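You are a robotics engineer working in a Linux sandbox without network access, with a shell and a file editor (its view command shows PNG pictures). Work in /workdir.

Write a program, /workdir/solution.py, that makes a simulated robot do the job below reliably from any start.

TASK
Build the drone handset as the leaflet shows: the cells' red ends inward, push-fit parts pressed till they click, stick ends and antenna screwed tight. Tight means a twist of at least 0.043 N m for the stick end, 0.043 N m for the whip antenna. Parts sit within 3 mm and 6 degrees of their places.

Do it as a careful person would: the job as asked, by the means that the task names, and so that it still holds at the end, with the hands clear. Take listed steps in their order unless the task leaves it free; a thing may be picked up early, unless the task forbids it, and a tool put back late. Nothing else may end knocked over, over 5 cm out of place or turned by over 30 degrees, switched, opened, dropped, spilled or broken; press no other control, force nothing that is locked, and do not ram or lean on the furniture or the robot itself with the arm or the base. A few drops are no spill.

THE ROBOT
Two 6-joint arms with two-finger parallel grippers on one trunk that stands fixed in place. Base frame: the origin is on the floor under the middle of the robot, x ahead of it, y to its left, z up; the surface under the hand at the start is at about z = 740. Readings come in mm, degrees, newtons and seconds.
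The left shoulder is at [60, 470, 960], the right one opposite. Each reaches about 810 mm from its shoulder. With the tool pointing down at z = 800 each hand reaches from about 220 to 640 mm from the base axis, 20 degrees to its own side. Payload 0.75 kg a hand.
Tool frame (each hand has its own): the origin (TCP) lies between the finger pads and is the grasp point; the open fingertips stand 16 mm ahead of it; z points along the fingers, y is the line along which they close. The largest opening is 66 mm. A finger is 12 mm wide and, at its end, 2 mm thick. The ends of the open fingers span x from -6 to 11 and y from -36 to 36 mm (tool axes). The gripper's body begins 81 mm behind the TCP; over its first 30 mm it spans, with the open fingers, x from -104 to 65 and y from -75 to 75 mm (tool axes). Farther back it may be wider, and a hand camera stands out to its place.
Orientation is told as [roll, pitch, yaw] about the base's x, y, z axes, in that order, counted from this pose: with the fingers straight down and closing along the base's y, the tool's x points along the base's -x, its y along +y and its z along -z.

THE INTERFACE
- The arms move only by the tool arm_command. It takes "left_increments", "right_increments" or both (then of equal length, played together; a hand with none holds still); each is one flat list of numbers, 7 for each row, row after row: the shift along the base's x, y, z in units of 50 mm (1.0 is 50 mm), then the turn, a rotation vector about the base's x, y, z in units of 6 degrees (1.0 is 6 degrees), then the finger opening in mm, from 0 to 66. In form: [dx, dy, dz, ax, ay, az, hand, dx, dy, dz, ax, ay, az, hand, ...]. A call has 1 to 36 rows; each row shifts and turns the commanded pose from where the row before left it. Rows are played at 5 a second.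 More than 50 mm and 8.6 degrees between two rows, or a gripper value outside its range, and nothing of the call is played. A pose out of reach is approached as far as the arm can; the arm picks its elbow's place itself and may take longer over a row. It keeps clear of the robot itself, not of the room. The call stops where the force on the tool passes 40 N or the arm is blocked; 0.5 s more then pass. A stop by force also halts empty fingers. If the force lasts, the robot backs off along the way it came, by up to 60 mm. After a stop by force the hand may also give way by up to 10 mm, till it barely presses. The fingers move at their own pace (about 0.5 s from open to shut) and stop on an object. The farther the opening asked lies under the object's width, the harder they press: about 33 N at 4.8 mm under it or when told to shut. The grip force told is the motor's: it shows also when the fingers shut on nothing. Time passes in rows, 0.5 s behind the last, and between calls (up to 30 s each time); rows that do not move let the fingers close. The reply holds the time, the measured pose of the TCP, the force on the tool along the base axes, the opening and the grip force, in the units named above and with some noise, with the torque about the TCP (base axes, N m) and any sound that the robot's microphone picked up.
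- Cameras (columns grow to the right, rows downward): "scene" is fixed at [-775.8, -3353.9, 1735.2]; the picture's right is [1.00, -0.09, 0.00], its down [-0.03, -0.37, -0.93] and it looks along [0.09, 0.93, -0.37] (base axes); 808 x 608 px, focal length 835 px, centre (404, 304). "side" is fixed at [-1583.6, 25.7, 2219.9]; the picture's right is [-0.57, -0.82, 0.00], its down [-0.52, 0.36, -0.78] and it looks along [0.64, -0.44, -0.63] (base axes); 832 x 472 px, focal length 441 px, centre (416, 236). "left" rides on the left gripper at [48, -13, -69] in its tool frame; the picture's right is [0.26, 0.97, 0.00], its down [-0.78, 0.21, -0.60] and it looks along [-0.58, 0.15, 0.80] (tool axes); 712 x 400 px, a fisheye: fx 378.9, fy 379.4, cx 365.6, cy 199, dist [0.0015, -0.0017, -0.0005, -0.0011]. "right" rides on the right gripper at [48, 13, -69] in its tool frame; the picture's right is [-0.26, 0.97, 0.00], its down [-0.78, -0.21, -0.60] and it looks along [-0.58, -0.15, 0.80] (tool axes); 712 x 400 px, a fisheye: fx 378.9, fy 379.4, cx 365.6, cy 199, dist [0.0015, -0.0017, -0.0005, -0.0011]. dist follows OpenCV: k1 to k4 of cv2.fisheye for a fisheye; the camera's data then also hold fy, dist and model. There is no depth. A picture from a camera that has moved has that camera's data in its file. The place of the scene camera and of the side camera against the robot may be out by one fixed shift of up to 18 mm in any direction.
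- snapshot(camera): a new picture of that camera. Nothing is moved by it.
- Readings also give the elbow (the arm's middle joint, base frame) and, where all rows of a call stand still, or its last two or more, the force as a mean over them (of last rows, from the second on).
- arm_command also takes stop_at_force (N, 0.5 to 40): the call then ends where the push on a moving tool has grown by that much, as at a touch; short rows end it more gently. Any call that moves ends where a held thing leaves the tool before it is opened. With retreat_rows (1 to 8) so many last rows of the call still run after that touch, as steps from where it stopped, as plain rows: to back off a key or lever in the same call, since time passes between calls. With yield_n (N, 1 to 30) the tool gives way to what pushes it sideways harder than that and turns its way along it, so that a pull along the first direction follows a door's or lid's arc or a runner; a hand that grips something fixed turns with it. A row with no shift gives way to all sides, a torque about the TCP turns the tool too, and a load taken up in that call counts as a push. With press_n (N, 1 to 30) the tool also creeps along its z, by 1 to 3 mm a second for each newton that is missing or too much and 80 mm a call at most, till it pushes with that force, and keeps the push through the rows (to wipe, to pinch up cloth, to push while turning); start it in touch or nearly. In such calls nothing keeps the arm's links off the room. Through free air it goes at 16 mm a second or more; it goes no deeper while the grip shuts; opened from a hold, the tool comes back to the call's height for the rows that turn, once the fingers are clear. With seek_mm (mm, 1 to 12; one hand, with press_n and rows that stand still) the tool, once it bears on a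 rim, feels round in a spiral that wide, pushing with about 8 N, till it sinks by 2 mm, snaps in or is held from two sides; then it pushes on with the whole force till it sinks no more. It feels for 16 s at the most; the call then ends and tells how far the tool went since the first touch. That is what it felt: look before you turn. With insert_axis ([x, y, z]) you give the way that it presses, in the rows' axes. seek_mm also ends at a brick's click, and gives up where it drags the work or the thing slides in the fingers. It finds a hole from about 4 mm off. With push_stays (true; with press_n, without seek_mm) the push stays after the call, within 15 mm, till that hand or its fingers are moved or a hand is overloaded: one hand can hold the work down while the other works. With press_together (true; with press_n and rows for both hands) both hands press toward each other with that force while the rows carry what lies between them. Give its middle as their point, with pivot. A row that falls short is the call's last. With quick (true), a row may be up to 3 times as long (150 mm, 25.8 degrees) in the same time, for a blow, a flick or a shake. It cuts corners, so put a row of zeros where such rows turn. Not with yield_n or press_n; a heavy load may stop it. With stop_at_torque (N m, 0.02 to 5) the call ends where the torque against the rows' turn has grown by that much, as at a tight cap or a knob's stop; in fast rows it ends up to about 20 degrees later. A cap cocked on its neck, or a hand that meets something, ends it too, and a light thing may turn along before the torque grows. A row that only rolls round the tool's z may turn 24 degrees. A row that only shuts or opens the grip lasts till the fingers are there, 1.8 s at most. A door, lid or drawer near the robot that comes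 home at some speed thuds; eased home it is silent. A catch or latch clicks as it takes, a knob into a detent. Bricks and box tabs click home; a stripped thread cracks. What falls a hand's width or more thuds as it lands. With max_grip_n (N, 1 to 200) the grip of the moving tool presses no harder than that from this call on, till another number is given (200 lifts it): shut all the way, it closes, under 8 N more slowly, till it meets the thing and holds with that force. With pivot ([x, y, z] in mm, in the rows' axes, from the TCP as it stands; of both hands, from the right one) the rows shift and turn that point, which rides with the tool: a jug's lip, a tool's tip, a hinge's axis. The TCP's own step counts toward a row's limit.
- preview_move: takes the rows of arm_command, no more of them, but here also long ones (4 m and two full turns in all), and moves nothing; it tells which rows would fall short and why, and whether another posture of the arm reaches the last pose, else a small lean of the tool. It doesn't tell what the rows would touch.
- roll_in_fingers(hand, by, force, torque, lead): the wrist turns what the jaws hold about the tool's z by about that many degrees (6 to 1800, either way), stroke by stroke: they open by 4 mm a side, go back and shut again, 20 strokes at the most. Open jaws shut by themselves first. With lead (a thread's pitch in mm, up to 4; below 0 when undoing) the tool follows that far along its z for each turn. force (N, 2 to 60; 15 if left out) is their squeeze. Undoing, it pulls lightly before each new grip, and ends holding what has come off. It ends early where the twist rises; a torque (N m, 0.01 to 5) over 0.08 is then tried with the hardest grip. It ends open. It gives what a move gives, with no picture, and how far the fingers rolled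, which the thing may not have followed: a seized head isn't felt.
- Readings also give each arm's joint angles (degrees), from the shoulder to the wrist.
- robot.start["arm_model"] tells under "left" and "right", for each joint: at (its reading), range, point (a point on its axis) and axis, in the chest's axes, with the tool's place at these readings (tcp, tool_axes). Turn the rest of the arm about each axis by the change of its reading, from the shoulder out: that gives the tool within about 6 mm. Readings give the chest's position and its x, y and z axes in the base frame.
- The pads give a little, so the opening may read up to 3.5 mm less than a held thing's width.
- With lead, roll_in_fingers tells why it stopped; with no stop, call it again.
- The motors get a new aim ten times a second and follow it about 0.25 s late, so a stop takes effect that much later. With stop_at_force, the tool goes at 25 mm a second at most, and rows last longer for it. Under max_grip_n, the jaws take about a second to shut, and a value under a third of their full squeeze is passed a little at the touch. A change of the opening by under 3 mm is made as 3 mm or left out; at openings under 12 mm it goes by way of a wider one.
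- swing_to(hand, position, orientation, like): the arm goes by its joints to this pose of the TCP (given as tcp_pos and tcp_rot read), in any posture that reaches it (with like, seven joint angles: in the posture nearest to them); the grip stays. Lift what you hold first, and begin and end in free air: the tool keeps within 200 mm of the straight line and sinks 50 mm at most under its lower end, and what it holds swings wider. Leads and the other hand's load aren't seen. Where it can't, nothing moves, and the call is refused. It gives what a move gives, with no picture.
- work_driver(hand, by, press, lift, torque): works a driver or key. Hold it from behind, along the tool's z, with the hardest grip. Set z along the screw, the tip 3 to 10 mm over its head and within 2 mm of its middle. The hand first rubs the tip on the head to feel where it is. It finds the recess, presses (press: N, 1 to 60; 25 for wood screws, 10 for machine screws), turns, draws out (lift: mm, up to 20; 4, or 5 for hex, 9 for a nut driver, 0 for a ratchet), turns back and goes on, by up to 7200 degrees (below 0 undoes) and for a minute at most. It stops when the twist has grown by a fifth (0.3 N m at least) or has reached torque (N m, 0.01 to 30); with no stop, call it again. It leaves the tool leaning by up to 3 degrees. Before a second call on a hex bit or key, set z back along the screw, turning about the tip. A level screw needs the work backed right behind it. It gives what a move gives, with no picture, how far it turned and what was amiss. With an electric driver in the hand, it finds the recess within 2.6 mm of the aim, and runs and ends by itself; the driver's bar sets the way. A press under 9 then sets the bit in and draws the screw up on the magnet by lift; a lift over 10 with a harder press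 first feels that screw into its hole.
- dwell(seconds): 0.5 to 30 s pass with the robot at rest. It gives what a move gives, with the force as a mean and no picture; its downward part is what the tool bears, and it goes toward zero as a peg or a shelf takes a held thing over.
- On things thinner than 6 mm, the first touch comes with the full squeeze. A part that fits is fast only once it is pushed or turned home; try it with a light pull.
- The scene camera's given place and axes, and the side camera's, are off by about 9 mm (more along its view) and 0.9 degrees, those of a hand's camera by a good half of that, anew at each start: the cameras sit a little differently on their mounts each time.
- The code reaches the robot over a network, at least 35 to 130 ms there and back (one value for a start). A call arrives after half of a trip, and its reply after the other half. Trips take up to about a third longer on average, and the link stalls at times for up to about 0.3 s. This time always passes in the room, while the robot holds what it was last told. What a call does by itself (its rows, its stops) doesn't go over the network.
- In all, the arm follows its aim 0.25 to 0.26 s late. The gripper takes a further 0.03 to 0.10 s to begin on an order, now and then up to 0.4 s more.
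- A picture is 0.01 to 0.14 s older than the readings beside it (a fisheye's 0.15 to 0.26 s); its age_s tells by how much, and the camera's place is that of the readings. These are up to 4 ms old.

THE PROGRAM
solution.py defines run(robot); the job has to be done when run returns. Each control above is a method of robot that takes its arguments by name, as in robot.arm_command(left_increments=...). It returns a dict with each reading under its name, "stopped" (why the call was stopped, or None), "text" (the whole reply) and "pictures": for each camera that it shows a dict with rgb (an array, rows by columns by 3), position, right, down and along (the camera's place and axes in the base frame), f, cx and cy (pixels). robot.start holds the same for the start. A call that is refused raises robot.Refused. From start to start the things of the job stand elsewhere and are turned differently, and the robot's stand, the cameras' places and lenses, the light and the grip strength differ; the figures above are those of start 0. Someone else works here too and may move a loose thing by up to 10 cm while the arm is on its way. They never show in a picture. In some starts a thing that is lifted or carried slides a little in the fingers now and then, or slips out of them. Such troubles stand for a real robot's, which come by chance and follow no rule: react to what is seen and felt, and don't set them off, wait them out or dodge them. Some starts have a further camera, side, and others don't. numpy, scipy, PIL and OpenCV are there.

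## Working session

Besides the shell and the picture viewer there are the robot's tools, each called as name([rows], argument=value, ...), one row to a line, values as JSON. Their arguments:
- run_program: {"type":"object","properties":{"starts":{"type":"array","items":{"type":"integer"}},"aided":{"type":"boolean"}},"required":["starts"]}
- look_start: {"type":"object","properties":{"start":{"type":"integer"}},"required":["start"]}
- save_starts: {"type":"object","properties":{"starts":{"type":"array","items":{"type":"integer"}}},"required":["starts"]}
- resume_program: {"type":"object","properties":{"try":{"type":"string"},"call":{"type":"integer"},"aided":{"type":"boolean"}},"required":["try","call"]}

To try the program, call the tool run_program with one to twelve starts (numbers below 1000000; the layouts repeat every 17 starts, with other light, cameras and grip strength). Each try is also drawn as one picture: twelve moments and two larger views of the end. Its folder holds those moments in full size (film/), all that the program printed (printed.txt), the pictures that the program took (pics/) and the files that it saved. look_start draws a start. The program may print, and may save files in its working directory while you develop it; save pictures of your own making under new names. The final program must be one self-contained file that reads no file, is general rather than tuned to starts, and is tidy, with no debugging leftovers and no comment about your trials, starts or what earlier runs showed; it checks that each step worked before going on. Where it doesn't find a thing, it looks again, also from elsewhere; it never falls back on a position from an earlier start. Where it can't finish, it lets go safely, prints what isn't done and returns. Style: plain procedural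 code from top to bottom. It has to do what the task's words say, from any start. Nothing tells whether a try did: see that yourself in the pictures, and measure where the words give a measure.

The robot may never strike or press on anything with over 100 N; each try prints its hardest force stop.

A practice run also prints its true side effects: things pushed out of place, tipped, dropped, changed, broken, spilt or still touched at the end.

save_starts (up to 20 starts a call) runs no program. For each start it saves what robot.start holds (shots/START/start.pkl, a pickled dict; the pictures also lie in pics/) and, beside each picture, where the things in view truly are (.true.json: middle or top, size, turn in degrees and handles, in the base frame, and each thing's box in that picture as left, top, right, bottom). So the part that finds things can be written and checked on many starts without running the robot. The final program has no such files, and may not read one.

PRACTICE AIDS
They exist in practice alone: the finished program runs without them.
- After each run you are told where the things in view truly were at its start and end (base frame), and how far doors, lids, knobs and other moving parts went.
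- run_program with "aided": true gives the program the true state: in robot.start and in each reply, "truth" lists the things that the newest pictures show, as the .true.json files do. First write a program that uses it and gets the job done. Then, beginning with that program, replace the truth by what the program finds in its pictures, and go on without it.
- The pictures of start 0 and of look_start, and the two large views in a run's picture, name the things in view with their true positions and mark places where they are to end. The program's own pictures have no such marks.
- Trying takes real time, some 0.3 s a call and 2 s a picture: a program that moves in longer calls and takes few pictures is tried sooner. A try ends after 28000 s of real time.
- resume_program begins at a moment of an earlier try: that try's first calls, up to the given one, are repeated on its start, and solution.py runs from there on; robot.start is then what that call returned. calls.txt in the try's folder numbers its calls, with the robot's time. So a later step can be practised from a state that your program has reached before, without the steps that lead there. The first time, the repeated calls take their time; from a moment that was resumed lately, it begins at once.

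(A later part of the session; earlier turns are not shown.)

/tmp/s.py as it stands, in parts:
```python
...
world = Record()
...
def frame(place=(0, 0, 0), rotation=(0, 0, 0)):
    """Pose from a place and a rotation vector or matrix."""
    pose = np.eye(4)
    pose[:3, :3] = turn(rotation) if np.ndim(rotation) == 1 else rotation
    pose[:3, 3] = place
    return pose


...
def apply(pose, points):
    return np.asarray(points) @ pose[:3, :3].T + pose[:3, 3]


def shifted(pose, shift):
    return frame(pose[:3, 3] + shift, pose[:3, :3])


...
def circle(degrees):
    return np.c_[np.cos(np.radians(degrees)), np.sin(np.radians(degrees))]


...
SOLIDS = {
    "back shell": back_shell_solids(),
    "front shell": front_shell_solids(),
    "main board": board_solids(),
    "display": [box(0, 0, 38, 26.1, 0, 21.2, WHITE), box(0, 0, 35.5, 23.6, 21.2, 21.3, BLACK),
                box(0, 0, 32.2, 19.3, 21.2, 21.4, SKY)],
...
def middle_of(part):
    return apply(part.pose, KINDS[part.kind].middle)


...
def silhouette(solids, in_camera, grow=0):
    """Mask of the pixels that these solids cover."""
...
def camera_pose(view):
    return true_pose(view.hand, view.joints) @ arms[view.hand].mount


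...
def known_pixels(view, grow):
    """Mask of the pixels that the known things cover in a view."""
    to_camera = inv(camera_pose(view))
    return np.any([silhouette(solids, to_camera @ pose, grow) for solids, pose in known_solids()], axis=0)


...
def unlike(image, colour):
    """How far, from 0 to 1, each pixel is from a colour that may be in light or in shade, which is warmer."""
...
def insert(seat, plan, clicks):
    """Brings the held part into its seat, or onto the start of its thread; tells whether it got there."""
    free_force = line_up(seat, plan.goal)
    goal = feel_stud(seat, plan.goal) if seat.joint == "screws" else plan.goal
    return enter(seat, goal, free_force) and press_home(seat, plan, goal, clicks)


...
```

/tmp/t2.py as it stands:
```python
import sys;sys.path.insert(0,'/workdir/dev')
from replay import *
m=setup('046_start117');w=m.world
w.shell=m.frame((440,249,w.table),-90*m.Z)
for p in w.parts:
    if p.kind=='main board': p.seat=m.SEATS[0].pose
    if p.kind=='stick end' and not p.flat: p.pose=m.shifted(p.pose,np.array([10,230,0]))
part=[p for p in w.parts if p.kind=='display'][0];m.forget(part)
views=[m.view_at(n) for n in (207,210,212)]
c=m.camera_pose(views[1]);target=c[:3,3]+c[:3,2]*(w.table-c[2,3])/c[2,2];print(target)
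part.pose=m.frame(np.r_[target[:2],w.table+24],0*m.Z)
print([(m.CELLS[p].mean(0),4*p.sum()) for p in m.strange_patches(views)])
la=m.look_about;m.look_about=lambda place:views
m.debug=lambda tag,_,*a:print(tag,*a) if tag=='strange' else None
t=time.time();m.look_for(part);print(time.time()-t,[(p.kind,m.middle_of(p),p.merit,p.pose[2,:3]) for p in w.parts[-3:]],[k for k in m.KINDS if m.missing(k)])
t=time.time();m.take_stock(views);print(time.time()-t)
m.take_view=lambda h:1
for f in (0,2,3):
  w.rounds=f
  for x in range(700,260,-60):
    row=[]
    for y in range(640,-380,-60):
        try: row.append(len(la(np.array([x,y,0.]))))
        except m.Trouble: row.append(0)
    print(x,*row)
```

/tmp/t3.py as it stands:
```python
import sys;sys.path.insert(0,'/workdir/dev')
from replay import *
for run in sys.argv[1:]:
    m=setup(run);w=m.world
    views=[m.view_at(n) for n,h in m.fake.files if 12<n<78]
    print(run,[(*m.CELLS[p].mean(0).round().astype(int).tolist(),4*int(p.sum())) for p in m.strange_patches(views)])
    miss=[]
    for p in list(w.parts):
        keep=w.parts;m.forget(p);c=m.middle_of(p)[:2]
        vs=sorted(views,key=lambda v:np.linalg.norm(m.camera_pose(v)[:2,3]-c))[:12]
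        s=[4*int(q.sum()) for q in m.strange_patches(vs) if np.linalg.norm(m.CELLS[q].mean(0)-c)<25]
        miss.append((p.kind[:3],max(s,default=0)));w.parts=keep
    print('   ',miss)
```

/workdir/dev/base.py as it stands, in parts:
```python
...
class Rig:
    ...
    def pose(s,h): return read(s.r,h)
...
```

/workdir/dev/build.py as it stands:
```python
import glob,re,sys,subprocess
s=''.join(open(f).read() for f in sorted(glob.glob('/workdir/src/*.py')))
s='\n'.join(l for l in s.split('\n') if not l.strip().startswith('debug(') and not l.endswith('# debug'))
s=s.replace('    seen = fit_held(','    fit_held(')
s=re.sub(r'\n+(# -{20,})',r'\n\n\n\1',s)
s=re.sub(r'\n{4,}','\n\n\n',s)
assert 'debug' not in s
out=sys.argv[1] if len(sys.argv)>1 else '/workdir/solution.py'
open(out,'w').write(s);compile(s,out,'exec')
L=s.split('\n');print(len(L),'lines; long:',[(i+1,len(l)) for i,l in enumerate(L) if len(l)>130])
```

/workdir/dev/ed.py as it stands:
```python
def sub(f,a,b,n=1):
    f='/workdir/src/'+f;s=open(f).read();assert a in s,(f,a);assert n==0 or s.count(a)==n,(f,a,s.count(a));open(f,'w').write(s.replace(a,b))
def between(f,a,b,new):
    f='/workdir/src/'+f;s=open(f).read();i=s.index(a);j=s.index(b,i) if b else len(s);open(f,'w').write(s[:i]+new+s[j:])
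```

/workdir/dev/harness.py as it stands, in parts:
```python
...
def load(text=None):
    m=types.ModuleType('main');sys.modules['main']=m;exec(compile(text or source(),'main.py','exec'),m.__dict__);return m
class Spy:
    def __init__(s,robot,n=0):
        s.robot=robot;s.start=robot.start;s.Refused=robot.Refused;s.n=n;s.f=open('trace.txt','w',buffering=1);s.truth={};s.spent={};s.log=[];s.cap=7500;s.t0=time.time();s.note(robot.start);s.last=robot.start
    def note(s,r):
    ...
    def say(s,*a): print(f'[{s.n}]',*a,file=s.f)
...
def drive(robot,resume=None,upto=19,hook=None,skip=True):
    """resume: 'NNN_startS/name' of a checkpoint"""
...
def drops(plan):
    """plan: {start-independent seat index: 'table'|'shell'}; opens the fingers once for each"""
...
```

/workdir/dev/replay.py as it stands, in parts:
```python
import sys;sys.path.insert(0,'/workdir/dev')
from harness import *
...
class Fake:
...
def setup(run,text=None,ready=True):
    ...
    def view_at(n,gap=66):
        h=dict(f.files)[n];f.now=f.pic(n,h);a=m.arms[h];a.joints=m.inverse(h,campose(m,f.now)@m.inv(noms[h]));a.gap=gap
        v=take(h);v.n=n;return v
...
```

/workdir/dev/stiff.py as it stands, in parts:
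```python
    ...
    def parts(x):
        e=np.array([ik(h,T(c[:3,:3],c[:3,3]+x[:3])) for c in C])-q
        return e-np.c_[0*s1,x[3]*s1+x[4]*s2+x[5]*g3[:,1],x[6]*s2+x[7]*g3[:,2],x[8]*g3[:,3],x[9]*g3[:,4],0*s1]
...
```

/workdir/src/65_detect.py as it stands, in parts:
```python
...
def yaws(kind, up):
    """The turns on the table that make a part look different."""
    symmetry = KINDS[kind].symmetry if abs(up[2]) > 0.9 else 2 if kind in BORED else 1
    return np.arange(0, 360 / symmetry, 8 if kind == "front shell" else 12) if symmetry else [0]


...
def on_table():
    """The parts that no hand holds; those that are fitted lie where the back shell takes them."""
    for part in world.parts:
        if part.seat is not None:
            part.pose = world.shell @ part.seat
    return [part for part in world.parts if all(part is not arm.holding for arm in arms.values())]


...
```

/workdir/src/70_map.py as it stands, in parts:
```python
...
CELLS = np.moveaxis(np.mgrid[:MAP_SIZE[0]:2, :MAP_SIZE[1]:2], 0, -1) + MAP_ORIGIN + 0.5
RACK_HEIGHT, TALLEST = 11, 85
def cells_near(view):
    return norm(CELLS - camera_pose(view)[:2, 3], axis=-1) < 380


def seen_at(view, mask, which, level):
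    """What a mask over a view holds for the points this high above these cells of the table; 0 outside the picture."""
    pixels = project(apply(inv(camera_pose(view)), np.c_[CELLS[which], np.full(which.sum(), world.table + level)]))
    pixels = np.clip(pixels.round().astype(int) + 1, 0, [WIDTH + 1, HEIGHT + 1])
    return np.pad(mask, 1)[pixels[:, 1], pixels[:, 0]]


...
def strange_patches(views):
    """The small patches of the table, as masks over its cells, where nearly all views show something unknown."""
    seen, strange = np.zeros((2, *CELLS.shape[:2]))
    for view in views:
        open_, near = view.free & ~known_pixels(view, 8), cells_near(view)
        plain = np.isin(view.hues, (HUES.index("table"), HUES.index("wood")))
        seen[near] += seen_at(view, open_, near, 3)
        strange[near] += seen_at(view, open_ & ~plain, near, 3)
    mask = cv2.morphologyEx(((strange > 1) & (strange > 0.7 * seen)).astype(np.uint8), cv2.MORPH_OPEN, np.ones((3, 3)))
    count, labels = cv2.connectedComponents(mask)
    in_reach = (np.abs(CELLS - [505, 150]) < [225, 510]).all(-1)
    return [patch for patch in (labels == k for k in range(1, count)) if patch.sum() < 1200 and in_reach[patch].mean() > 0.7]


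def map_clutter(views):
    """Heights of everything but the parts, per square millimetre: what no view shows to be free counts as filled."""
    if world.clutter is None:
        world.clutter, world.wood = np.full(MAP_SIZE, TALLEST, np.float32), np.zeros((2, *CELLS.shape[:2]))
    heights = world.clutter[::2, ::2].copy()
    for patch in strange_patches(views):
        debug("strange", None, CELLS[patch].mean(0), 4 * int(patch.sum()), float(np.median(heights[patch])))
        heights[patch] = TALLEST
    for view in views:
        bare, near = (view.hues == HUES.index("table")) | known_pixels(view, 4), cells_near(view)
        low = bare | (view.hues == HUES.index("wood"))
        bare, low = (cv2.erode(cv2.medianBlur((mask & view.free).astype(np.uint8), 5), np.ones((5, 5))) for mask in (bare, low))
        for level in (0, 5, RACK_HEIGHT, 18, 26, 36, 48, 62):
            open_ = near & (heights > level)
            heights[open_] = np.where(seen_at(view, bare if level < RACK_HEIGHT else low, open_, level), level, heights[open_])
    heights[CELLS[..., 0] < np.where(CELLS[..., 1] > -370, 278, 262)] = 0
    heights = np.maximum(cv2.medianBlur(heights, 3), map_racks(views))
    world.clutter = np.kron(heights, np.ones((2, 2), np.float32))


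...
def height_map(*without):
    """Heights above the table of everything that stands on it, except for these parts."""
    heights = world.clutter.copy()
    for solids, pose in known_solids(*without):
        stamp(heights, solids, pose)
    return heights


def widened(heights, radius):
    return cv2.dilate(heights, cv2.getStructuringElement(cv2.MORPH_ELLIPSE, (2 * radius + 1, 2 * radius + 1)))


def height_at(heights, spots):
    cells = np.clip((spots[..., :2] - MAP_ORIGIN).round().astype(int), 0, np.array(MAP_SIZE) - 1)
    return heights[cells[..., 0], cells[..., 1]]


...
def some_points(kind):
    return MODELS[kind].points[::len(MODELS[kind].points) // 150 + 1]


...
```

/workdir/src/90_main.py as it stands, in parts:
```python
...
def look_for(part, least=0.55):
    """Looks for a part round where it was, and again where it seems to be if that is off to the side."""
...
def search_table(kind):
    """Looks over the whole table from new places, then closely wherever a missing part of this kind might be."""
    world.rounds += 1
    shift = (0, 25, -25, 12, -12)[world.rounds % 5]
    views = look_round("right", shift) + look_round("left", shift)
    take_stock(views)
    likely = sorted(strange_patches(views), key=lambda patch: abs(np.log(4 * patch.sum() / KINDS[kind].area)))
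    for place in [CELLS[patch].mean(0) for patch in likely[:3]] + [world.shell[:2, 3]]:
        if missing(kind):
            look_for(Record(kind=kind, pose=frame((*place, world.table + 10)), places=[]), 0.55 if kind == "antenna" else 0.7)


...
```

```bash
cd /workdir && cat > /tmp/t4.py <<'E'
import sys;sys.path.insert(0,'/workdir/dev')
from replay import *
from collections import Counter
cfgs=[(c,l,sh,g) for c in ('hue','u4','u6') for l in (3,6) for sh in (.55,.7) for g in (6,)]
R={c:[Counter(),0,[]] for c in cfgs}
for run in sys.argv[1:]:
    m=setup(run);w=m.world;H=m.HUES;C=m.CELLS
    views=[m.view_at(n) for n,h in m.fake.files if 12<n<78]
    for v in views:
        im=cv2.GaussianBlur(v.image,(0,0),.8);u=m.unlike(im,m.TABLE);nw=v.hues!=H.index('wood')
        v.hue=nw&(v.hues!=H.index('table'));v.u4=nw&(u>.4);v.u6=nw&(u>.6);v.near=m.cells_near(v)
        v.sil=[m.silhouette(m.SOLIDS[p.kind],m.inv(m.camera_pose(v))@p.pose,6) for p in w.parts]
        v.shell=m.silhouette(m.SOLIDS['back shell'],m.inv(m.camera_pose(v))@w.shell,6)
    inr=(np.abs(C-[485,140])<[205,480]).all(-1)
    groups=[[]]+[list(range(k,len(w.parts),3)) for k in range(3)]
    for G in groups:
      G=[k for k in G if w.parts[k].kind!='front shell']
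      for v in views: v.open=v.free&~v.shell&~np.any([s for k,s in enumerate(v.sil) if k not in G],axis=0)
      for l in (3,6):
        seen=np.zeros(C.shape[:2])
        for v in views: seen[v.near]+=m.seen_at(v,v.open,v.near,l)
        for c in ('hue','u4','u6'):
            st=np.zeros(C.shape[:2])
            for v in views: st[v.near]+=m.seen_at(v,v.open&getattr(v,c),v.near,l)
            for sh in (.55,.7):
                mask=cv2.morphologyEx(((st>1)&(st>sh*seen)).astype(np.uint8),cv2.MORPH_OPEN,np.ones((3,3)))
                n,lab=cv2.connectedComponents(mask);P=[p for p in (lab==k for k in range(1,n)) if p.sum()<1200 and inr[p].mean()>.7]
                r=R[c,l,sh,6]
                if not G: r[2]+=[(*C[p].mean(0).round().astype(int).tolist(),4*int(p.sum())) for p in P]
                for k in G:
                    r[1]+=1
                    if not any(np.linalg.norm(C[p].mean(0)-m.middle_of(w.parts[k])[:2])<25 for p in P): r[0][w.parts[k].kind]+=1
for c,r in R.items(): print(c,dict(r[0]),r[1],'false',len(r[2]),r[2][:12])
E
python3 /tmp/t4.py 046_start107 046_start109 046_start112 046_start116 046_start110 046_start114
```

```text
('hue', 3, 0.55, 6) {'knob': 2, 'antenna': 5, 'stick end': 4, 'speaker': 1, 'switch': 3, 'radio module': 1, 'display': 1} 107 false 9 [(680, -114, 156), (283, 293, 264), (287, 215, 128), (288, 230, 36), (628, -194, 196), (629, -150, 80), (286, -226, 48), (286, 240, 60), (284, 474, 36)]
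('hue', 3, 0.7, 6) {'knob': 2, 'antenna': 6, 'stick end': 6, 'speaker': 1, 'switch': 3, 'radio module': 2, 'display': 1} 107 false 4 [(680, -114, 156), (282, -34, 72), (284, 474, 36), (688, -63, 296)]
('hue', 6, 0.55, 6) {'knob': 2, 'antenna': 4, 'stick end': 3, 'speaker': 1, 'switch': 2, 'radio module': 1, 'display': 1} 107 false 13 [(675, -116, 164), (282, 292, 256), (285, 213, 116), (286, -70, 88), (625, -195, 136), (626, -151, 80), (626, -100, 36), (283, 480, 96), (286, -224, 36), (286, 220, 36), (286, 228, 36), (284, 238, 36)]
('hue', 6, 0.7, 6) {'knob': 2, 'antenna': 5, 'stick end': 6, 'speaker': 1, 'switch': 2, 'radio module': 2, 'display': 1} 107 false 6 [(678, -116, 80), (678, 32, 36), (678, 40, 36), (626, -194, 68), (626, -152, 36), (283, 480, 96)]
('u4', 3, 0.55, 6) {'knob': 2, 'antenna': 5, 'stick end': 4, 'speaker': 1, 'switch': 3, 'radio module': 1, 'cell': 1} 107 false 13 [(416, 440, 76), (360, 292, 36), (386, 130, 60), (520, 495, 124), (554, 504, 60), (588, 514, 36), (626, 527, 96), (628, -194, 196), (629, -150, 80), (680, 233, 132), (410, 310, 120), (352, 424, 156)]
('u4', 3, 0.7, 6) {'knob': 2, 'antenna': 6, 'stick end': 6, 'speaker': 1, 'switch': 3, 'radio module': 1, 'cell': 1} 107 false 9 [(333, -330, 2412), (416, 440, 76), (386, 130, 48), (522, 494, 60), (554, 504, 60), (588, 514, 36), (408, 310, 108), (350, 432, 72), (521, 299, 124)]
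('u4', 6, 0.55, 6) {'knob': 2, 'antenna': 4, 'stick end': 3, 'speaker': 1, 'switch': 2, 'radio module': 1, 'cell': 1} 107 false 17 [(412, 440, 36), (386, 130, 48), (518, 494, 128), (537, 500, 76), (551, 504, 80), (588, 515, 72), (623, 526, 108), (625, -195, 136), (626, -151, 80), (626, -100, 36), (677, 232, 168), (410, 310, 72)]
('u4', 6, 0.7, 6) {'knob': 2, 'antenna': 5, 'stick end': 5, 'speaker': 1, 'switch': 2, 'radio module': 1, 'cell': 1} 107 false 13 [(333, -330, 2428), (386, 128, 36), (518, 494, 68), (537, 500, 76), (551, 504, 80), (588, 515, 72), (626, -194, 68), (626, -152, 36), (626, 526, 36), (410, 310, 72), (350, 430, 60), (352, 416, 36)]
('u6', 3, 0.55, 6) {'knob': 2, 'antenna': 5, 'stick end': 5, 'radio module': 3, 'speaker': 1, 'switch': 3, 'display': 1} 107 false 4 [(628, -194, 196), (629, -150, 80), (284, 284, 120), (520, 298, 36)]
('u6', 3, 0.7, 6) {'knob': 2, 'antenna': 6, 'stick end': 6, 'radio module': 5, 'speaker': 1, 'switch': 3, 'display': 2} 107 false 2 [(354, -328, 732), (356, -331, 652)]
('u6', 6, 0.55, 6) {'knob': 2, 'antenna': 4, 'stick end': 3, 'radio module': 3, 'speaker': 1, 'switch': 2, 'display': 1} 107 false 6 [(625, -195, 136), (626, -151, 80), (626, -100, 36), (284, 615, 128), (284, 282, 108), (616, -188, 48)]
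('u6', 6, 0.7, 6) {'knob': 2, 'antenna': 5, 'stick end': 6, 'radio module': 4, 'speaker': 1, 'switch': 2} 107 false 5 [(354, -329, 768), (626, -194, 68), (626, -152, 36), (284, 615, 128), (357, -332, 692)]
```

```bash
cd /workdir && sed -i "s/mask=cv2.morphologyEx(((st>1)&(st>sh\*seen))/mask=cv2.morphologyEx(((st>1)\&(st>sh*seen)\&(C[...,0]>272))/; s/r\[0\]\[w.parts\[k\].kind\]+=1/r[0][(w.parts[k].kind[:4],*m.middle_of(w.parts[k])[:2].round().astype(int).tolist())]+=1/; s/for c in ('hue','u4','u6')/for c in ('hue',)/g; s/inr=(np.abs(C-\[485,140\])<\[205,480\])/inr=(np.abs(C-[480,140])<[210,485])/" /tmp/t4.py && python3 /tmp/t4.py 046_start107 046_start109 046_start112 046_start116 046_start110 046_start114
```

```text
('hue', 3, 0.55, 6) {('ante', 492, -224): 1, ('stic', 260, -211): 1, ('knob', 744, -261): 1, ('ante', 494, -284): 1, ('swit', 699, -314): 1, ('radi', 524, -378): 1, ('stic', 400, 115): 1, ('stic', 257, -154): 1, ('ante', 494, -283): 1, ('ante', 564, -293): 1, ('swit', 545, -360): 1, ('stic', 627, -388): 1, ('disp', 678, -176): 1, ('ante', 498, -253): 1} 107 false 28 [(680, -114, 156), (276, -204, 244), (276, -157, 312), (278, -121, 236), (276, -91, 332), (280, -45, 552), (277, 10, 728), (277, 78, 352), (277, 167, 172), (274, 192, 36), (275, 254, 424), (277, 473, 188)]
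('hue', 3, 0.7, 6) {('ante', 492, -224): 1, ('stic', 260, -211): 1, ('knob', 744, -261): 1, ('ante', 494, -284): 1, ('swit', 699, -314): 1, ('radi', 524, -378): 1, ('ante', 549, -258): 1, ('stic', 400, 115): 1, ('stic', 257, -154): 1, ('radi', 636, 70): 1, ('ante', 494, -283): 1, ('ante', 564, -293): 1, ('swit', 545, -360): 1, ('stic', 627, -388): 1, ('stic', 504, -20): 1, ('disp', 678, -176): 1, ('ante', 498, -253): 1, ('stic', 436, -288): 1} 107 false 22 [(332, -335, 2912), (680, -114, 156), (275, -164, 120), (276, -121, 172), (274, -16, 48), (274, -6, 48), (277, 472, 164), (281, 562, 368), (282, -34, 72), (276, -129, 296), (275, -31, 84), (274, -10, 72)]
('hue', 6, 0.55, 6) {('ante', 492, -224): 1, ('stic', 260, -211): 1, ('knob', 744, -261): 1, ('ante', 494, -284): 1, ('swit', 699, -314): 1, ('radi', 524, -378): 1, ('stic', 257, -154): 1, ('ante', 494, -283): 1, ('swit', 545, -360): 1, ('stic', 627, -388): 1, ('disp', 678, -176): 1, ('ante', 498, -253): 1} 107 false 33 [(675, -116, 164), (276, -203, 244), (275, -165, 184), (277, -145, 104), (277, -123, 224), (276, -91, 312), (280, -40, 500), (277, 2, 576), (278, 42, 144), (276, 78, 328), (277, 166, 200), (275, 254, 412)]
('hue', 6, 0.7, 6) {('ante', 492, -224): 1, ('stic', 260, -211): 1, ('knob', 744, -261): 1, ('ante', 494, -284): 1, ('swit', 699, -314): 1, ('radi', 524, -378): 1, ('stic', 400, 115): 1, ('stic', 257, -154): 1, ('radi', 636, 70): 1, ('ante', 494, -283): 1, ('ante', 564, -293): 1, ('swit', 545, -360): 1, ('stic', 627, -388): 1, ('stic', 504, -20): 1, ('disp', 678, -176): 1, ('ante', 498, -253): 1, ('stic', 436, -288): 1} 107 false 23 [(332, -335, 3020), (678, -116, 80), (678, 32, 36), (678, 40, 36), (275, -165, 84), (277, -123, 196), (274, -16, 48), (277, 473, 172), (280, 561, 336), (278, 84, 36), (626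, -194, 68), (626, -152, 36)]
```

```bash
cd /workdir && cat > /tmp/e.py <<'E'
import sys;sys.path.insert(0,'/workdir/dev')
from ed import *
sub('70_map.py','known_pixels(view, 8)','known_pixels(view, 6)')
sub('70_map.py','near, 3)','near, 6)',2)
sub('70_map.py','strange > 0.7 * seen','strange > 0.6 * seen')
sub('70_map.py','(np.abs(CELLS - [505, 150]) < [225, 510])','(np.abs(CELLS - [510, 110]) < [225, 510])')
sub('70_map.py','''    return [patch for patch in (labels == k for k in range(1, count)) if patch.sum() < 1200 and in_reach[patch].mean() > 0.7]
''','''    masks = (labels == k for k in range(1, count))
    return [patch for patch in masks if 15 < patch.sum() < 1200 and in_reach[patch].mean() > 0.7]
''')
sub('90_main.py','likely[:3]]','likely[:4]]')
sub('90_main.py','''            look_for(Record(kind=kind, pose=frame((*place, world.table + 10)), places=[]), 0.55 if kind == "antenna" else 0.7)
''','''            look_for(Record(kind=kind, pose=frame((*place, world.table)), places=[]), 0.55 if kind == "antenna" else 0.75)
''')
E
python3 /tmp/e.py; python3 /tmp/t2.py | head -6; python3 /tmp/t3.py 046_start107 046_start111 046_start118;python3 dev/build.py /tmp/s.py && python3 dev/lint.py /tmp/s.py; cat tr ts tq; cat dev/track.py | head -40
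```

```text
[372.03  48.55 740.11]
[(array([357.97,  43.79]), np.int64(4236))]
A gimbal is no longer where it was.
22.71007013320923 [('stick end', array([559.6 , 243.84, 748.06]), np.float64(0.42281400024256527), array([ 0.93, -0.  , -0.36])), ('gimbal', array([343.59,  40.63, 756.11]), np.float64(0.6424509475377688), array([ 0., -0.,  1.])), ('display', array([385.86,  58.42, 753.16]), np.float64(0.9718502484561855), array([-0.,  1., -0.]))] []
0.5280869007110596
700 2 2 3 3 3 3 3 3 3 3 3 1 3 3 3 3 3
046_start107 [(331, -336, 3284), (678, -116, 80)]
    [('fro', 0), ('gim', 2532), ('gim', 2560), ('mai', 3584), ('dis', 588), ('rad', 408), ('fan', 560), ('cel', 1456), ('cel', 1596), ('spe', 412), ('swi', 308), ('swi', 316), ('swi', 392), ('swi', 324), ('kno', 340), ('kno', 0), ('sti', 0), ('sti', 392), ('ant', 0)]
046_start111 [(333, -336, 3296), (589, -144, 88), (710, -15, 680), (728, -48, 72)]
    [('fro', 0), ('gim', 2468), ('gim', 2344), ('mai', 3448), ('dis', 756), ('fan', 588), ('cel', 1208), ('cel', 1080), ('spe', 352), ('swi', 400), ('swi', 320), ('swi', 352), ('swi', 472), ('kno', 328), ('kno', 276), ('sti', 0), ('sti', 0), ('ant', 0), ('rad', 512)]
046_start118 [(331, -317, 3492), (335, -234, 3332), (432, -385, 2520), (435, -285, 4208), (688, -84, 80), (686, -68, 72), (716, -274, 132)]
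    [('fro', 0), ('gim', 2492), ('gim', 2320), ('mai', 3328), ('dis', 852), ('fan', 496), ('cel', 1284), ('cel', 1084), ('spe', 0), ('swi', 312), ('swi', 296), ('swi', 292), ('swi', 288), ('kno', 0), ('kno', 300), ('sti', 132), ('ant', 0), ('sti', 212), ('rad', 436)]
2434 lines; long: []
unused globals ['run']
unused in accept {'mask'}
#!/bin/bash
# usage: tr RUN [from] [to]
f=$(ls -d /workdir/runs/$1* | head -1)/trace.txt
awk -v a=${2:-0} -v b=${3:-99999} '{n=$1; gsub(/[\[\]]/,"",n); if (n+0>=a && n+0<=b) print}' $f | sed -e 's/ arm_//' -e 's/stops so far: [0-9]*, the hardest at [0-9]* N//' -e 's/, /,/g' -e 's/  */ /g' | cut -c1-${W:-230}
#!/bin/bash
# summary of a trace
W=400 ./tr "$@" | grep -E "#|CHECK|click|crack|thud|stopped|roll" | grep -vE "# (enter|hover) |CHECKPOINT (held|done)" | sed -E -e "s/ [lr] [0-9]+ .* t [0-9.]+ / >> /" -e 's/\[ /[/g' -e 's/(\.) / /g' -e 's/-0 /0 /g' | cut -c1-${C:-170}
#!/bin/bash
W=500 ./tr "$@" | grep -v "^\[[0-9]*\] swin\|# lengths" | sed -e 's/\] [lr] [0-9]* \(.*\) F \[[^,]*,[^,]*,\([^]]*\)\] g \([0-9.]*\) [0-9.]* t [0-9.]*/] \1 Fz \2 g \3/' -e 's/head pan,tilt: \[[^]]*\]//' -e "s/,'insert_axis[^}]*//" | cut -c1-${C:-140}
import sys,glob,pickle,numpy as np
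run,name=sys.argv[1:3];last=None;ln=0
for f in sorted(glob.glob(f'runs/{run}/views/*.pkl')):
    T=pickle.load(open(f,'rb'))['truth'] or []
    cur=sorted((tuple(int(v) for v in t['centre']),int(t['tilt'])) for t in T if t['name'].endswith(name) and 'centre' in t)
    if cur:
        if len(sys.argv)>3:
            c=np.array(eval(sys.argv[3]));cur=[q for q in cur if np.linalg.norm(np.array(q[0][:2])-c)<70]
            if not cur: continue
        if cur!=last: print(ln,'->',f[-8:-4],cur)
        last=cur;ln=f[-8:-4]
```

```bash
cd /workdir && cat > /tmp/e.py <<'E'
import sys;sys.path.insert(0,'/workdir/dev')
from ed import *
sub('70_map.py','''        heights[patch] = TALLEST
''','''        if np.median(heights[patch]) <= RACK_HEIGHT:
            heights[patch] = TALLEST
''')
E
python3 /tmp/e.py; sed -i 's/s.cap=7500/s.cap=9000/' dev/harness.py; cat >> dev/harness.py <<'E'

def mixups(m,spy):
    """false beliefs after the survey, and one forced drop after which the part may be believed far away"""
    rng=np.random.default_rng(int(abs(spy.start['left_tcp_pos'][0])*10)+1)
    drops(lambda r:{int(r.choice([1,2,3,4,6,7,9,11,14,16,17])):'table' if r.random()<.7 else 'shell'})(m,spy)
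    ready,recover,state=m.get_ready,m.recover,dict(far=rng.random()<.6)
    def get_ready():
        ready();parts=[p for p in m.world.parts if p.flat and p.kind!='front shell']
        for k in rng.choice(len(parts),3,replace=False):
            p=parts[k];hm=m.widened(m.height_map(p),4)
            for _ in range(50):
                q=m.shifted(p.pose,np.r_[m.circle(rng.uniform(0,360))[0][:2]*rng.uniform(30,100),0])
                if 290<q[0,3]<660 and m.height_at(hm,m.apply(q,m.some_points(p.kind))).max()<1:
                    spy.say('# MIXUP',p.kind,m.middle_of(p),'->',q[:3,3]);p.pose=q;break
    def recovering(part):
        if state['far'] and 'forced' in state.get('last',''):
            state['far']=False;part.pose=part.pose.copy();part.pose[:2,3]=(600,-100);spy.say('# BELIEVED FAR')
        recover(part)
    debug=m.debug
    def dbg(tag,part,*a):
        if tag=='TROUBLE': state['last']=str(a[0])
        debug(tag,part,*a)
    m.get_ready,m.recover,m.debug=get_ready,recovering,dbg
    m.print=lambda *a:(print(*a),spy.say('# PRINT',*a))
E
cat > solution.py <<'E'
import sys;sys.path.insert(0,'/workdir/dev')
from harness import *
def run(robot): drive(robot,None,19,mixups)
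E
python3 -c "
import sys;sys.path.insert(0,'dev')
from harness import *
m=load();print(m.circle(30.))"
```

```text
[[0.87 0.5 ]]
```

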